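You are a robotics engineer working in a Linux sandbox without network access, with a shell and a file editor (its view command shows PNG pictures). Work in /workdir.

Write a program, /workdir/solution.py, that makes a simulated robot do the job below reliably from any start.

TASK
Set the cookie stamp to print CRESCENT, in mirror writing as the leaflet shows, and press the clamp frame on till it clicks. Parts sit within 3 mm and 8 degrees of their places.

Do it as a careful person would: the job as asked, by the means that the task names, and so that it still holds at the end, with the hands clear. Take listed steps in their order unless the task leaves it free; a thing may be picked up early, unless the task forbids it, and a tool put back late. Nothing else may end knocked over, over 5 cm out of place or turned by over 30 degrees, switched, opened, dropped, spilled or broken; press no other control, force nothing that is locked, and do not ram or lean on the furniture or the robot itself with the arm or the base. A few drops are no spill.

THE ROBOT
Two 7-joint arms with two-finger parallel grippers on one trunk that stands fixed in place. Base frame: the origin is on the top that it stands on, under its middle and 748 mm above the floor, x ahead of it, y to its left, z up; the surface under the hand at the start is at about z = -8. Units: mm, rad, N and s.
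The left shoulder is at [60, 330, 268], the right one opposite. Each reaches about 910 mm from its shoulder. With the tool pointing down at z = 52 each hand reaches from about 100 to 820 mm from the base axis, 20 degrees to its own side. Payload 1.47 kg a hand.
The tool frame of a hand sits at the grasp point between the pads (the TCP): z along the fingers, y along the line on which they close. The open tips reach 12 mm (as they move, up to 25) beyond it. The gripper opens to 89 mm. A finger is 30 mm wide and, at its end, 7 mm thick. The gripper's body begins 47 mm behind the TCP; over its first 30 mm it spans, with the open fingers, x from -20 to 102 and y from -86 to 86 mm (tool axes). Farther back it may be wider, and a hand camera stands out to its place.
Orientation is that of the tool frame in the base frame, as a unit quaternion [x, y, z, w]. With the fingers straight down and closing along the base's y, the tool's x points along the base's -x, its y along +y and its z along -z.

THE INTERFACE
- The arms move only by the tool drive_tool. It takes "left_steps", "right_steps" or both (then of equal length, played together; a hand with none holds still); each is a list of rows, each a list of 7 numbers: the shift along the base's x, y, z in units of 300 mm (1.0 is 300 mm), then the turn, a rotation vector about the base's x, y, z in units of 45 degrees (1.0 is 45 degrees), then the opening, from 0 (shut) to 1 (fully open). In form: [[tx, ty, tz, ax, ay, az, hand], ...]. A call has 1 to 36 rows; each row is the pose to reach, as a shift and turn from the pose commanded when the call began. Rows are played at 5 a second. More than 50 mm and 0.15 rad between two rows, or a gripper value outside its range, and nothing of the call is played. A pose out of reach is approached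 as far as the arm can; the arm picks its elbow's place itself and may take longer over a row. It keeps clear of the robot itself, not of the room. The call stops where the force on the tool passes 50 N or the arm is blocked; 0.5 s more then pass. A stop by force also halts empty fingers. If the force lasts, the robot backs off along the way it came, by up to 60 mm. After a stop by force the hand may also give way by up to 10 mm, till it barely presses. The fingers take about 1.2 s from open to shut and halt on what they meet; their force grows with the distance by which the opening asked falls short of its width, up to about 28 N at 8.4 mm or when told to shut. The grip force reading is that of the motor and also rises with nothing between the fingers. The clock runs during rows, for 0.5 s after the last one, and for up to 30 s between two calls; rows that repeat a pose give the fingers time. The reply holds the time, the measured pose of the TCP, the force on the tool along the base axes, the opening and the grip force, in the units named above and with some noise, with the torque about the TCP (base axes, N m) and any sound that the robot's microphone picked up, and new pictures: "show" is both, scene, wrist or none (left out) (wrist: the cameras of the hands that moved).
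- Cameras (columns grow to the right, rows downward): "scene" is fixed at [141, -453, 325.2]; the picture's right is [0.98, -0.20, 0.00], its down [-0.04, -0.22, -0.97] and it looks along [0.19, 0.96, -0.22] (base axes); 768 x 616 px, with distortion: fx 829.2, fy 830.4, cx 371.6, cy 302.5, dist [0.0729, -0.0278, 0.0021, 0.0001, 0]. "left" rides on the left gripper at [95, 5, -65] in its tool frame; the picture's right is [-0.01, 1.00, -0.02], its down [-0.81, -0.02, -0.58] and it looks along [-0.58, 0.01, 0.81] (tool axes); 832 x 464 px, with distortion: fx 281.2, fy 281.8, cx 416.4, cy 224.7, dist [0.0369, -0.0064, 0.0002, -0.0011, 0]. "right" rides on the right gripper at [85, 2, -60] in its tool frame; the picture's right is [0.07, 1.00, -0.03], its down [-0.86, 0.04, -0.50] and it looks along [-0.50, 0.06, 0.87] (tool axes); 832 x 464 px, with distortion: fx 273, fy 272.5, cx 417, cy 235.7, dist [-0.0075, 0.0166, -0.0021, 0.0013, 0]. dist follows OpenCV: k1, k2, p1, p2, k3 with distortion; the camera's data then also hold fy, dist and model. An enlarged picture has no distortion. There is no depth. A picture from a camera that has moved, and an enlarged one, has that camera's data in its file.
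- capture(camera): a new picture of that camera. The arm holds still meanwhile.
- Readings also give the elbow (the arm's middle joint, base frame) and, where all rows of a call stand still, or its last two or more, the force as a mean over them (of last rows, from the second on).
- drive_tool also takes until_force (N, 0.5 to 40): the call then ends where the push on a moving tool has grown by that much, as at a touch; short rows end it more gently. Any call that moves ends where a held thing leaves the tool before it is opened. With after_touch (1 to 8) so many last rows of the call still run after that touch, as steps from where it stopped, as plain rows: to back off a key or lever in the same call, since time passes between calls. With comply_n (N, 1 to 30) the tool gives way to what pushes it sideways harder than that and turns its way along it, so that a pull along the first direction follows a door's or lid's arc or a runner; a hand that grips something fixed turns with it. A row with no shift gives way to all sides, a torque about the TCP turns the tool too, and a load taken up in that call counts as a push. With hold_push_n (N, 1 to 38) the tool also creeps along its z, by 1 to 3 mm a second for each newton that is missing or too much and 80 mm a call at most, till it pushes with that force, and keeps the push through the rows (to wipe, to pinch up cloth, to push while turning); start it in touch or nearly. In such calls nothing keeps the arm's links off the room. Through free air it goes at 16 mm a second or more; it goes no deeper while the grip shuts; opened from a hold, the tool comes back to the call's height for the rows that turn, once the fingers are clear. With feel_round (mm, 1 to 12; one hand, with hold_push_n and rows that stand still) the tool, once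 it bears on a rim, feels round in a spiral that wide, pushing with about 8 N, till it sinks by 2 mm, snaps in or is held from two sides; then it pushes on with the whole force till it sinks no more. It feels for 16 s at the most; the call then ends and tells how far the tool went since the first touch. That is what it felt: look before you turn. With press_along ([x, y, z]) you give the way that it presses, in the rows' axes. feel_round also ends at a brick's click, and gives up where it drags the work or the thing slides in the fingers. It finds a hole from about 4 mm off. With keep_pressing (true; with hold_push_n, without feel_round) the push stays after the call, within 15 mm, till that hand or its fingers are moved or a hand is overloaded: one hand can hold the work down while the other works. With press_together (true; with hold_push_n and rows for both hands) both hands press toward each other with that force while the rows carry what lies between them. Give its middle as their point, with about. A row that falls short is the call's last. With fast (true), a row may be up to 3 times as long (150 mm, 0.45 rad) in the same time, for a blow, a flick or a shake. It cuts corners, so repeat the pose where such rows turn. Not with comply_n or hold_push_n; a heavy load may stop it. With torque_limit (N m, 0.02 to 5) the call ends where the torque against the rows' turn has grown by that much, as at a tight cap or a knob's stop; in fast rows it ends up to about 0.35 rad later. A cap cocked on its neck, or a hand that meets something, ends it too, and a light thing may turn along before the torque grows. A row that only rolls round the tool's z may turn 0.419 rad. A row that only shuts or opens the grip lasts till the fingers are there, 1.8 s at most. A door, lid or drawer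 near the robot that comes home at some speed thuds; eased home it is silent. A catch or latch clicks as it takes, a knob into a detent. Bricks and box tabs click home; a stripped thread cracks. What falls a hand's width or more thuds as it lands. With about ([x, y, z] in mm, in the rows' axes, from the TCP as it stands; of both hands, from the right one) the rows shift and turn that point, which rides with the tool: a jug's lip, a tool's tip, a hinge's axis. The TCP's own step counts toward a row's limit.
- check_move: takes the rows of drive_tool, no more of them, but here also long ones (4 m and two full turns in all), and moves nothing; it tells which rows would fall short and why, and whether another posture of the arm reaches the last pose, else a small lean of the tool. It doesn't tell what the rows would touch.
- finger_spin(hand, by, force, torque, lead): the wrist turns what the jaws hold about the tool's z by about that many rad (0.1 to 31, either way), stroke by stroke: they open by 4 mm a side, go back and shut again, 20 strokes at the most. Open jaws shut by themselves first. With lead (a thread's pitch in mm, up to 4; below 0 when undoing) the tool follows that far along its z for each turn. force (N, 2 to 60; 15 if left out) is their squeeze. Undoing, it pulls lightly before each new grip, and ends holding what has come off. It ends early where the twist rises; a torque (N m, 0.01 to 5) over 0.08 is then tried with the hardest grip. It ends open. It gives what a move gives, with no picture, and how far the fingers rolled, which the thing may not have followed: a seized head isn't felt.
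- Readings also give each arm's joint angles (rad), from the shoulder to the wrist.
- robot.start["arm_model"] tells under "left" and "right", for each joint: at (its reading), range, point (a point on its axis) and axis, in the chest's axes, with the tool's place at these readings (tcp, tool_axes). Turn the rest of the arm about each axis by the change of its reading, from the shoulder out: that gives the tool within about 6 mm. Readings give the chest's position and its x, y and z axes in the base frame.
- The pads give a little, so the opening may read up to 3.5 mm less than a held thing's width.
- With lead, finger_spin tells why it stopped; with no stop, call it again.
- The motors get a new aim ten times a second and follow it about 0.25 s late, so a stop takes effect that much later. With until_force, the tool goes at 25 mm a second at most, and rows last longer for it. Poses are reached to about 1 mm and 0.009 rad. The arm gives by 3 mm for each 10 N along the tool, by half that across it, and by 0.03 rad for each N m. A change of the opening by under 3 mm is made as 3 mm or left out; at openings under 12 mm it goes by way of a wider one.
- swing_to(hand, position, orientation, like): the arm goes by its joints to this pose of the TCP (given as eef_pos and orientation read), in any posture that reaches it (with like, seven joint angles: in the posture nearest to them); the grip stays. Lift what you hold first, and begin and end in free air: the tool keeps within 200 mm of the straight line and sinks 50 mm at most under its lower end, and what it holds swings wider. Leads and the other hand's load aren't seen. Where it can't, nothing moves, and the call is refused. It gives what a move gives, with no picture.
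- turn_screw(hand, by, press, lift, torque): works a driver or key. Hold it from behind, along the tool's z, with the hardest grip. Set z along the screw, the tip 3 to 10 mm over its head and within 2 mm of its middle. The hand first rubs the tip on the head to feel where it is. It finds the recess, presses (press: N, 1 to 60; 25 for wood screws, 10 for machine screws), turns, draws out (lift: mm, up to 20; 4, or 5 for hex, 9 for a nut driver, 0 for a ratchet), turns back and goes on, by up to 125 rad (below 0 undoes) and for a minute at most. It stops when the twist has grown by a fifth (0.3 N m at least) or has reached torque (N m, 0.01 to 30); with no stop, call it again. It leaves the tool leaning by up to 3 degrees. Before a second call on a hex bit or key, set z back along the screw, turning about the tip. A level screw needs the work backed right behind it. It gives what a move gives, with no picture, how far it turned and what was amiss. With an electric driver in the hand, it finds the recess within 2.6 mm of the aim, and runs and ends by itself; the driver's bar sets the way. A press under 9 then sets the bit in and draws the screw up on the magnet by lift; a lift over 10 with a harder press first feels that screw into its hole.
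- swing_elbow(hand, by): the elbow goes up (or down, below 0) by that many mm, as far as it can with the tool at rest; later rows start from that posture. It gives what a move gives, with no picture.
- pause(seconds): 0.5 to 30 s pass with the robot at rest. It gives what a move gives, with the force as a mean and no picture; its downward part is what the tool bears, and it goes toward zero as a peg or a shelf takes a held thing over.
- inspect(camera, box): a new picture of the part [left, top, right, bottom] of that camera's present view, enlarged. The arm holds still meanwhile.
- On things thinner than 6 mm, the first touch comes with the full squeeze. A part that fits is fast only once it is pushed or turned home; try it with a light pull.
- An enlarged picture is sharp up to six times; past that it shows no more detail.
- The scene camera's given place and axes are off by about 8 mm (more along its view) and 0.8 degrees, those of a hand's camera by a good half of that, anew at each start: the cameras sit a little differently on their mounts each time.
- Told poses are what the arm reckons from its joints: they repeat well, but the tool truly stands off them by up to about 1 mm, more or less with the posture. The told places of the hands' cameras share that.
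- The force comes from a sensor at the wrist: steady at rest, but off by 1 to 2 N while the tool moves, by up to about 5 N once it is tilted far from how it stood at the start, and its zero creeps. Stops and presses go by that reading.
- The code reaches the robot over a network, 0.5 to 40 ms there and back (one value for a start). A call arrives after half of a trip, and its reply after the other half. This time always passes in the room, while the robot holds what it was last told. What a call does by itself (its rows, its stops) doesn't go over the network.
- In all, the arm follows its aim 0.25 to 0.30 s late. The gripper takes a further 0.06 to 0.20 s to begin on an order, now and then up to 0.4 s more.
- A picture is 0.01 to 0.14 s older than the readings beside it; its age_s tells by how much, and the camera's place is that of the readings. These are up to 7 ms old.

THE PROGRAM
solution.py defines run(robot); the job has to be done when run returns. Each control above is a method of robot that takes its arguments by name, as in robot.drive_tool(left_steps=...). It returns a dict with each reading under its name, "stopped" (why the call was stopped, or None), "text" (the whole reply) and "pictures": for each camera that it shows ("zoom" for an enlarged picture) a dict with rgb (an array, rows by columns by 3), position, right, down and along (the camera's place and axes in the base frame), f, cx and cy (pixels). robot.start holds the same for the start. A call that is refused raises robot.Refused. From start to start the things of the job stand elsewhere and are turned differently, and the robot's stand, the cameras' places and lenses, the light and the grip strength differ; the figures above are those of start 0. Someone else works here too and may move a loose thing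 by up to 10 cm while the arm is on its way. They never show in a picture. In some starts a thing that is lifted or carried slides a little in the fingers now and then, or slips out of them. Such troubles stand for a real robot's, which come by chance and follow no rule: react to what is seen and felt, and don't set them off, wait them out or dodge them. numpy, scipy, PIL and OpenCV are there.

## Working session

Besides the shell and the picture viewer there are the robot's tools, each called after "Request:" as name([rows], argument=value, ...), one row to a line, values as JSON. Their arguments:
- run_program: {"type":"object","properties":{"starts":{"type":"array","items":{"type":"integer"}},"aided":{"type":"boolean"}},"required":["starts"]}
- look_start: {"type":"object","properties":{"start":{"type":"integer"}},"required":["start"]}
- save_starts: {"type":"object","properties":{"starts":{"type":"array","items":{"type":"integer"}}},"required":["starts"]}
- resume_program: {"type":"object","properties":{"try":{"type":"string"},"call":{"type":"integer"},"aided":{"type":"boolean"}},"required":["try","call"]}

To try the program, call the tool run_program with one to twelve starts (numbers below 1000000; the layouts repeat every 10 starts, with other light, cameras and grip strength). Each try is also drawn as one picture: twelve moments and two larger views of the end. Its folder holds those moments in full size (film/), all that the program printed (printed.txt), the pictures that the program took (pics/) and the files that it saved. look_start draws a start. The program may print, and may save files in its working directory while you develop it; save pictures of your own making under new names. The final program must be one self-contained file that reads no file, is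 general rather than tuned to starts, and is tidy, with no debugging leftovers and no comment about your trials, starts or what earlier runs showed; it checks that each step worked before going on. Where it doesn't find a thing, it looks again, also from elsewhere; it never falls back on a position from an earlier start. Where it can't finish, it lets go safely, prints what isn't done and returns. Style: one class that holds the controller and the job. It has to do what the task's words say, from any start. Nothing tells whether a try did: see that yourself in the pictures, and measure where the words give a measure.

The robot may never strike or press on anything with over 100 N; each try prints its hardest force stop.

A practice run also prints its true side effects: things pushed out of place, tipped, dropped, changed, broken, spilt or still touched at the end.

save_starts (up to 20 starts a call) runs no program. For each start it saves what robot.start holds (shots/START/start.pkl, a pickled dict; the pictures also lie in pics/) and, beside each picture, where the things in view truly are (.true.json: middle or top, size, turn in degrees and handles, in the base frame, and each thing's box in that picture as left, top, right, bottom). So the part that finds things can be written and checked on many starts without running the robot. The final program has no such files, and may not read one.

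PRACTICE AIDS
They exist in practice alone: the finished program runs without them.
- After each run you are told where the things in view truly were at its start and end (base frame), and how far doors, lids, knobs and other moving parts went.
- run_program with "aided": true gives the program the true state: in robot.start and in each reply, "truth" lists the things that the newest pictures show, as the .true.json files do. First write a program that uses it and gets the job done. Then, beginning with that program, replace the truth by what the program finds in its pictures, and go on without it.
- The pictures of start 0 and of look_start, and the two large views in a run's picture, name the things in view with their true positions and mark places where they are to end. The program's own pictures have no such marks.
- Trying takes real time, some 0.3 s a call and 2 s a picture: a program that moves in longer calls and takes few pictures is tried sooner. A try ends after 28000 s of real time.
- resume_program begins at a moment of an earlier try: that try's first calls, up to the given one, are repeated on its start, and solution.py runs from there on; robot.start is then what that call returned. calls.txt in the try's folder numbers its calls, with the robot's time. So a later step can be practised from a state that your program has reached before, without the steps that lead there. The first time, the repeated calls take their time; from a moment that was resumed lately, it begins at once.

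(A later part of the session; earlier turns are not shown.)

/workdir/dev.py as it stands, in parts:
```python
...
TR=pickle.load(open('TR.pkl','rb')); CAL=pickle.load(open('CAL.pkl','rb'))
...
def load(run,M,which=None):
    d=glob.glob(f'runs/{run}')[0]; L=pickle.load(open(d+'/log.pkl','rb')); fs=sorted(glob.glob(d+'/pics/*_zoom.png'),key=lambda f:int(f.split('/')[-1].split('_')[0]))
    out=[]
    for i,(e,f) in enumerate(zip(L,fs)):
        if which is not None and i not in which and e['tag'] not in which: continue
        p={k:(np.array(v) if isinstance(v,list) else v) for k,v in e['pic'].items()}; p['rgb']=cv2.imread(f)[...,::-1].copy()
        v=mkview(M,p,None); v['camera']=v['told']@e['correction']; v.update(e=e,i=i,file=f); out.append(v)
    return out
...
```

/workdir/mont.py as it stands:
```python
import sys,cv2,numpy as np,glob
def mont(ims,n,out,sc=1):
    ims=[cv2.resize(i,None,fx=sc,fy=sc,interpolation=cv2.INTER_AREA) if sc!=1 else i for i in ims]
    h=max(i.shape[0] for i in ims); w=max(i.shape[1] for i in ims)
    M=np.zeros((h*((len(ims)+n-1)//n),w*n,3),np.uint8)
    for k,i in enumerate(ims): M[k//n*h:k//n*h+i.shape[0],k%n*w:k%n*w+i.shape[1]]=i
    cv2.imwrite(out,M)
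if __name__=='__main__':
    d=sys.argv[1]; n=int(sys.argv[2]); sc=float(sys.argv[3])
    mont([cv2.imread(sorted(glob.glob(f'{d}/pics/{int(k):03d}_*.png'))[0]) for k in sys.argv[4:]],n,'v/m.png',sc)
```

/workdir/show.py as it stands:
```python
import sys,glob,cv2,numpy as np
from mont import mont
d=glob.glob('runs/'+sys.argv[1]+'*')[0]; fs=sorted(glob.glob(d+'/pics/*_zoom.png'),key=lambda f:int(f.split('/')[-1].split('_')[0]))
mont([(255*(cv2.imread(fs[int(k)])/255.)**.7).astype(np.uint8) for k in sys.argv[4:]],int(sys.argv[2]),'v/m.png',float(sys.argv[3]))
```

```bash
cd /workdir && python3 show.py 011_start4 2 0.9 1 3 17 21 && python3 - <<'E'
from dev import *
for s in range(10):
    T=[t for t in TR[s] if t['name']=='stamp block'][0]; a=np.radians(T['yaw']); R=np.array([[np.cos(a),np.sin(a)],[-np.sin(a),np.cos(a)]])
    o=[]
    for t in TR[s]:
        p=R@(np.array(t['centre'][:2])-T['centre'][:2]); y=(t['yaw']-T['yaw']+180)%360-180
        if t['name'].endswith('block') and t['name'].startswith('letter'): o.append((p[0],'%s(%d,%d,%d)'%(t['name'][7].upper(),*p,y)))
        elif t['name'] in('letter tray','clamp frame'): o.append((999,'%s(%d,%d,%d)%s'%(t['name'][-5:],*p,y,t['size'])))
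    print(s,T['yaw'],T['size'][0]/160,*[x for _,x in sorted(o)])
print({t['name'] for s in range(10) for t in TR[s]})
E
```

```text
0 -87.0 1.05625 T(-165,58,116) N(-108,59,135) C(-68,54,-178) R(-16,66,-17) A(15,66,3) E(44,67,-24) L(103,65,-180) S(160,64,-136) C(201,61,90) E(244,72,162)  tray(37,66,0)[464.0, 52.0, 9.0] frame(133,-70,-2)[169.0, 43.0, 13.0]
1 -90.0 0.925 E(-80,144,-87) S(-47,132,-66) E(-19,123,160) N(46,142,24) A(77,131,3) C(115,143,111) L(160,130,-180) R(214,139,-134) T(239,120,120) C(279,112,-93)  tray(97,131,0)[435.0, 53.0, 9.0] frame(229,-70,22)[148.0, 38.0, 11.0]
2 -89.0 0.9375 E(-152,102,-154) E(-101,101,65) C(-53,103,-65) C(-30,82,-177) A(26,88,3) N(59,90,-125) L(118,87,-180) R(175,101,175) T(210,73,126) S(243,72,94)  tray(49,88,0)[479.0, 58.0, 9.0] frame(238,-102,-30)[150.0, 39.0, 12.0]
3 -84.0 1.01875 R(-167,107,11) E(-118,126,-25) C(-82,100,163) C(-30,129,-8) A(3,120,7) E(51,112,83) L(95,125,-176) S(155,118,-35) T(182,138,-45) N(221,119,-159)  tray(26,121,4)[481.0, 60.0, 8.0] frame(204,-43,-18)[163.0, 42.0, 13.0]
4 -79 0.91875 T(-154,69,-135) C(-117,78,91) E(-53,66,-13) N(-6,69,-12) A(25,77,2) C(79,72,-124) L(112,75,179) S(173,89,0) E(208,60,-161) R(233,78,19)  tray(46,77,-1)[456, 57, 9] frame(248,-130,-23)[147.0, 38.0, 11.0]
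5 -86.0 1.0 C(-167,126,26) E(-119,126,-98) T(-66,129,-71) S(-13,129,-124) A(41,127,3) C(78,129,127) L(137,126,-180) N(183,114,-161) E(226,117,14) R(266,120,25)  tray(66,127,0)[495.0, 54.0, 9.0] frame(243,-30,16)[160.0, 41.0, 12.0]
6 -86.0 0.925 E(-151,83,-128) T(-116,63,64) S(-87,84,168) C(-35,64,12) A(2,76,4) N(57,75,141) L(88,78,-179) E(131,69,-45) R(187,75,50) C(236,69,92)  tray(24,76,1)[450.0, 55.0, 8.0] frame(183,-63,14)[148.0, 38.0, 11.0]
7 -100.0 1.05625 N(-180,77,-112) C(-130,94,-113) E(-96,81,86) C(-56,78,139) A(5,80,2) S(40,82,-126) L(90,78,179) T(122,84,-54) R(188,70,172) E(236,86,89)  tray(26,79,-1)[447.0, 53.0, 9.0] frame(197,-40,26)[169.0, 43.0, 13.0]
8 -90.0 0.9375 C(-196,93,135) S(-121,94,-104) R(-89,113,101) C(-20,104,-24) A(10,103,2) T(50,101,8) L(108,102,179) E(145,99,-102) E(194,93,13) N(255,87,-167)  tray(35,103,-1)[507.0, 53.0, 8.0] frame(212,-27,-32)[150.0, 38.0, 12.0]
9 -78.0 0.9125 T(-142,131,-123) E(-102,111,29) C(-67,129,149) R(-9,132,-1) A(32,116,2) E(82,130,0) L(124,114,179) S(164,107,50) C(198,97,120) N(273,123,95)  tray(55,116,-1)[480.0, 57.0, 9.0] frame(223,6,-28)[146.0, 37.0, 11.0]
{'ribbon die', 'letter n block', 'press barrel', 'letter t block', 'letter c block', 'letter a block', 'letter r block', 'clamp frame', 'star die', 'crescent die', 'letter tray', 'stamp block', 'leaflet', 'nose collar', 'letter e block', 'hand wheel', 'letter s block', 'letter l block'}
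```

View /workdir/v/m.png

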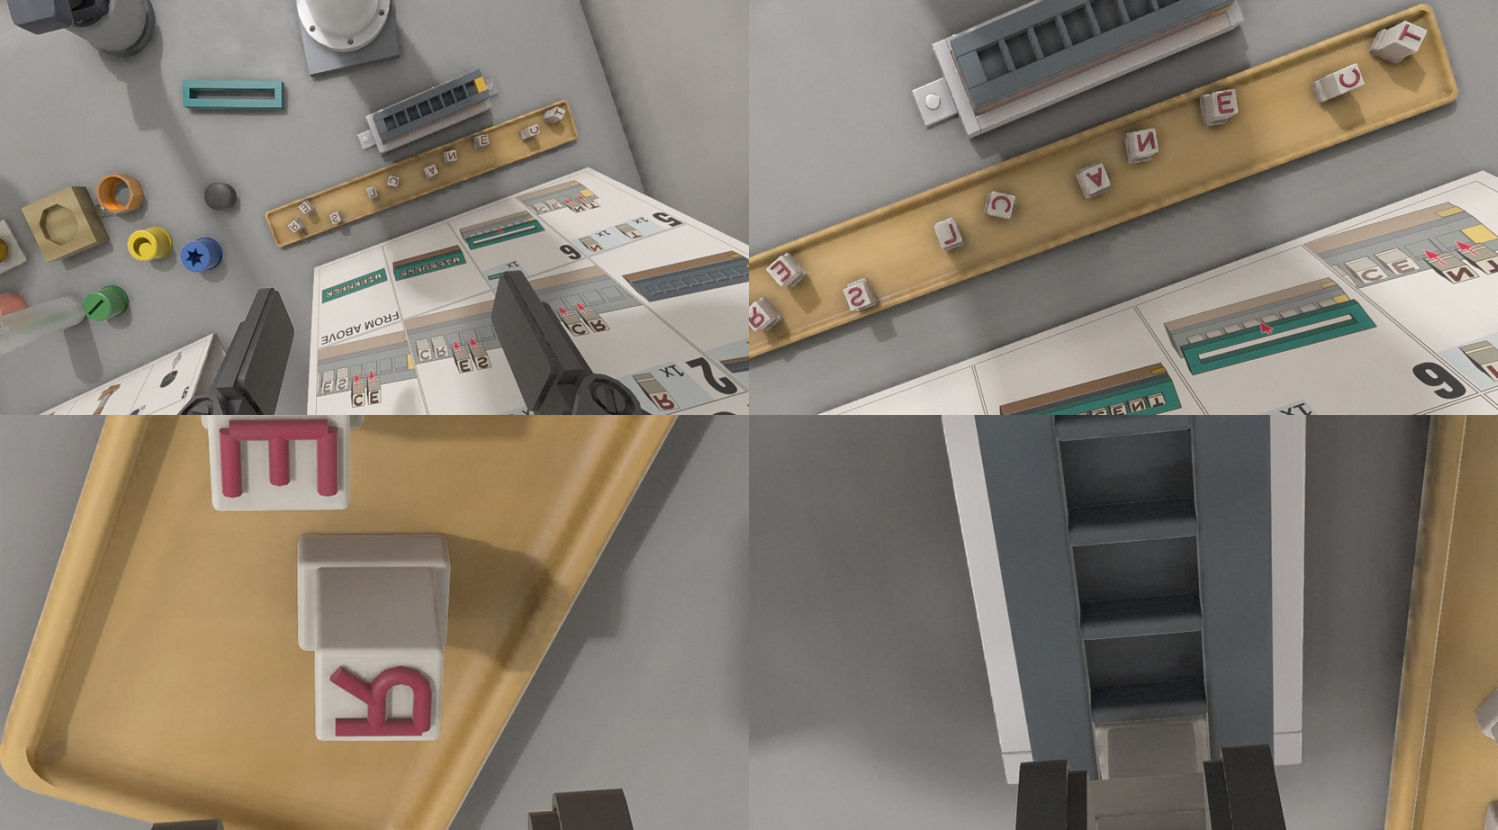

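```bash
cd /workdir && cp p3_job.py p3_old.py && cp p2_arm.py p2_old.py && grep -n "pic .* clamp" runs/011_start[14]/trace.txt; python3 - <<'E'
from dev import *
import solution as M
ims=[]
for run in ['008_start0','008_start5','008_start7','008_start9','009_start17','009_start4','011_start1','011_start5']:
    try: v=load(run,M,[1])[0]
    except Exception as e: print(run,e); continue
    y=v['maps'][M.YELLOW]; print(run,v['e']['tag'],np.median(y).round(2),np.percentile(y,[90,97,98,99]).round(2))
    ims.append(np.hstack([v['rgb'][...,::-1],cv2.applyColorMap(np.uint8(np.clip((y-np.median(y))*400,0,255)),cv2.COLORMAP_JET)]))
mont(ims,2,'v/m.png',.5)
E
```

```text
runs/011_start1/trace.txt:248:    pic 44 clamp
runs/011_start1/trace.txt:254:    pic 45 clamp
runs/011_start1/trace.txt:257:    pic 46 clamp
runs/011_start1/trace.txt:265:    pic 47 clamp
runs/011_start1/trace.txt:284:    pic 48 clamp
runs/011_start4/trace.txt:315:    pic 56 clamp
runs/011_start4/trace.txt:321:    pic 57 clamp
runs/011_start4/trace.txt:327:    pic 58 clamp
runs/011_start4/trace.txt:335:    pic 59 clamp
runs/011_start4/trace.txt:354:    pic 60 clamp
008_start0 work 0.01 [0.09 0.18 0.18 0.19]
008_start5 work 0.03 [0.15 0.26 0.26 0.27]
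008_start7 work -0.04 [0.13 0.28 0.29 0.3 ]
008_start9 work 0.02 [0.29 0.33 0.33 0.35]
009_start17 work 0.06 [0.14 0.25 0.26 0.27]
009_start4 work 0.03 [0.31 0.39 0.41 0.44]
011_start1 survey 0.0 [0.03 0.23 0.25 0.26]
011_start5 survey 0.04 [0.11 0.24 0.25 0.29]
```

View /workdir/v/m.png

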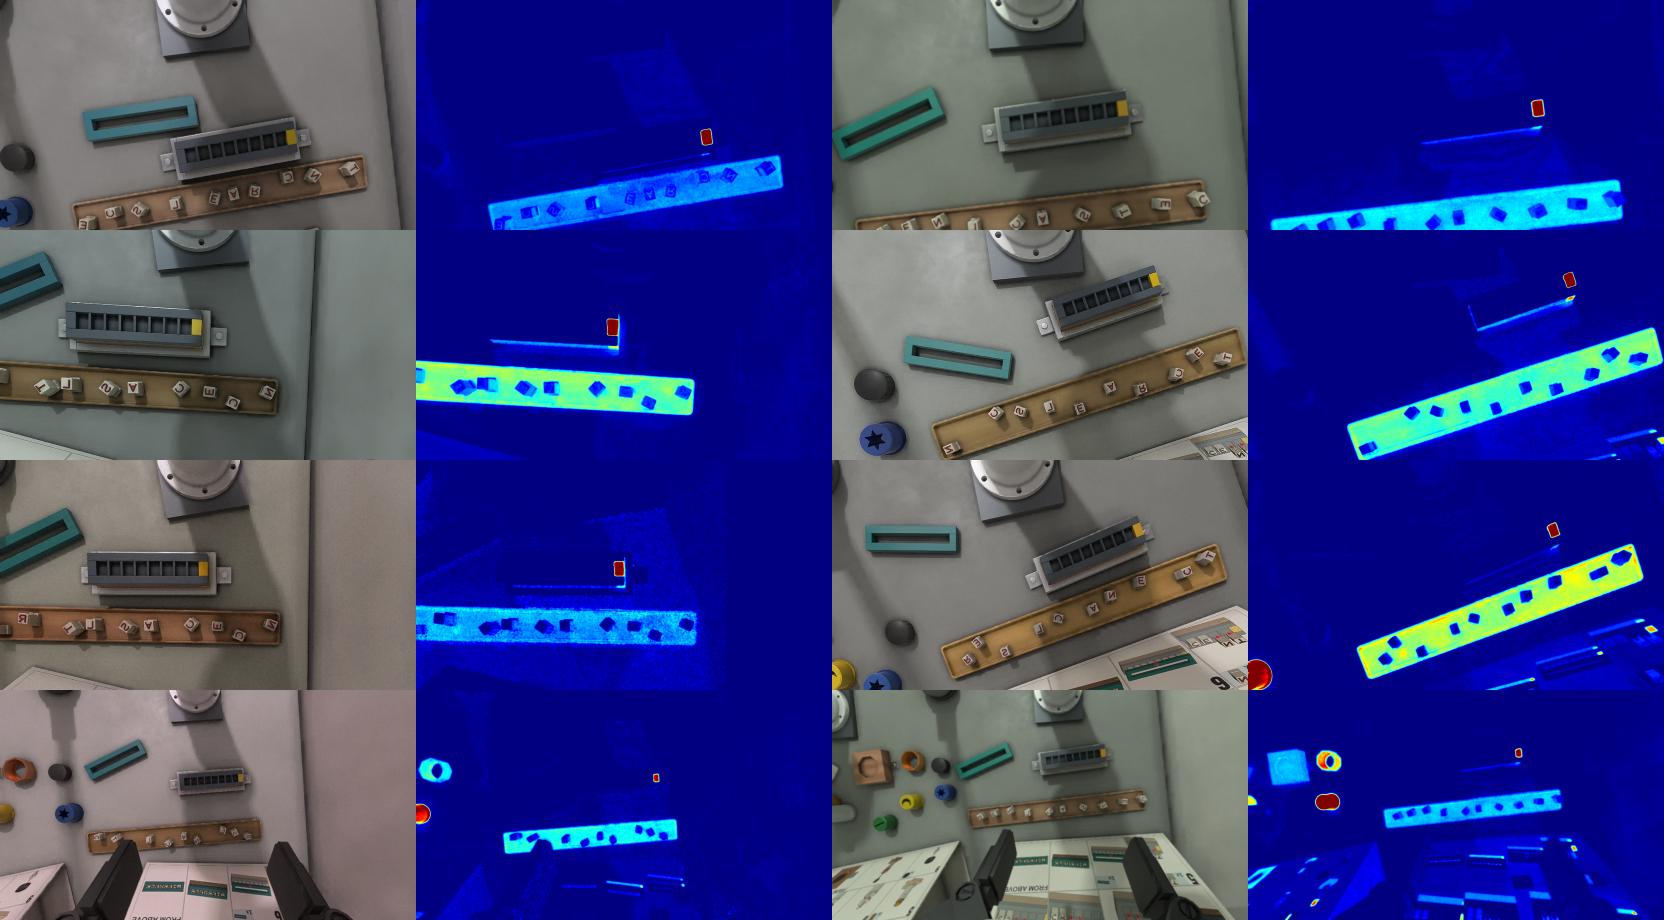

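```bash
cd /workdir && python3 - <<'E'
from dev import *
import solution as M
for s in range(10):
    F=[t for t in TR[s] if t['name']=='clamp frame'][0]
    print(s,F['centre'],[(t['name'],int(np.linalg.norm(np.subtract(t['centre'],F['centre'])[:2])),t['size'][2]) for t in TR[s] if not t['name'].startswith(('letter','stamp','leaf','clamp'))])
a=load('011_start4',M,[56,57,58,60])
ims=[cv2.resize(cv2.imread(glob.glob(f'shots/{s}/pics/*scene.png')[0])[150:578],(832,464)) for s in (1,4)]+[(255*(v['rgb'][...,::-1]/255.)**.7).astype(np.uint8) for v in a]
mont(ims,2,'v/m.png',.85)
E
```

```text
0 [226.0, 218.0, -2.0] [('star die', 249, 28.0), ('hand wheel', 200, 19.0), ('crescent die', 378, 28.0)]
1 [224.0, 122.0, -3.0] [('star die', 169, 28.0), ('crescent die', 301, 28.0), ('hand wheel', 134, 20.0)]
2 [175.0, 129.0, -1.0] [('star die', 229, 26.0), ('crescent die', 315, 26.0), ('hand wheel', 118, 20.0), ('ribbon die', 371, 26.0)]
3 [245.0, 161.0, -3.0] [('star die', 224, 28.0), ('hand wheel', 143, 19.0), ('crescent die', 321, 28.0), ('nose collar', 263, 21.0), ('ribbon die', 353, 28.0)]
4 [144.0, 148.0, -4.0] [('star die', 241, 28.0), ('crescent die', 257, 28.0), ('hand wheel', 149, 19.0), ('ribbon die', 380, 28.0), ('nose collar', 229, 19.0), ('press barrel', 440, 102.0)]
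5 [234.0, 114.0, -3.0] [('star die', 142, 28.0), ('crescent die', 241, 28.0), ('hand wheel', 126, 20.0)]
6 [214.0, 169.0, -2.0] [('star die', 202, 26.0), ('hand wheel', 142, 19.0), ('crescent die', 331, 26.0)]
7 [148.0, 44.0, -1.0] [('star die', 200, 30.0), ('hand wheel', 156, 20.0)]
8 [251.0, 127.0, -3.0] [('star die', 214, 26.0), ('crescent die', 284, 26.0), ('hand wheel', 144, 21.0)]
9 [242.0, 201.0, -4.0] [('star die', 154, 29.0), ('crescent die', 257, 29.0), ('hand wheel', 121, 21.0), ('ribbon die', 371, 29.0), ('press barrel', 427, 108.0), ('nose collar', 224, 21.0)]
```

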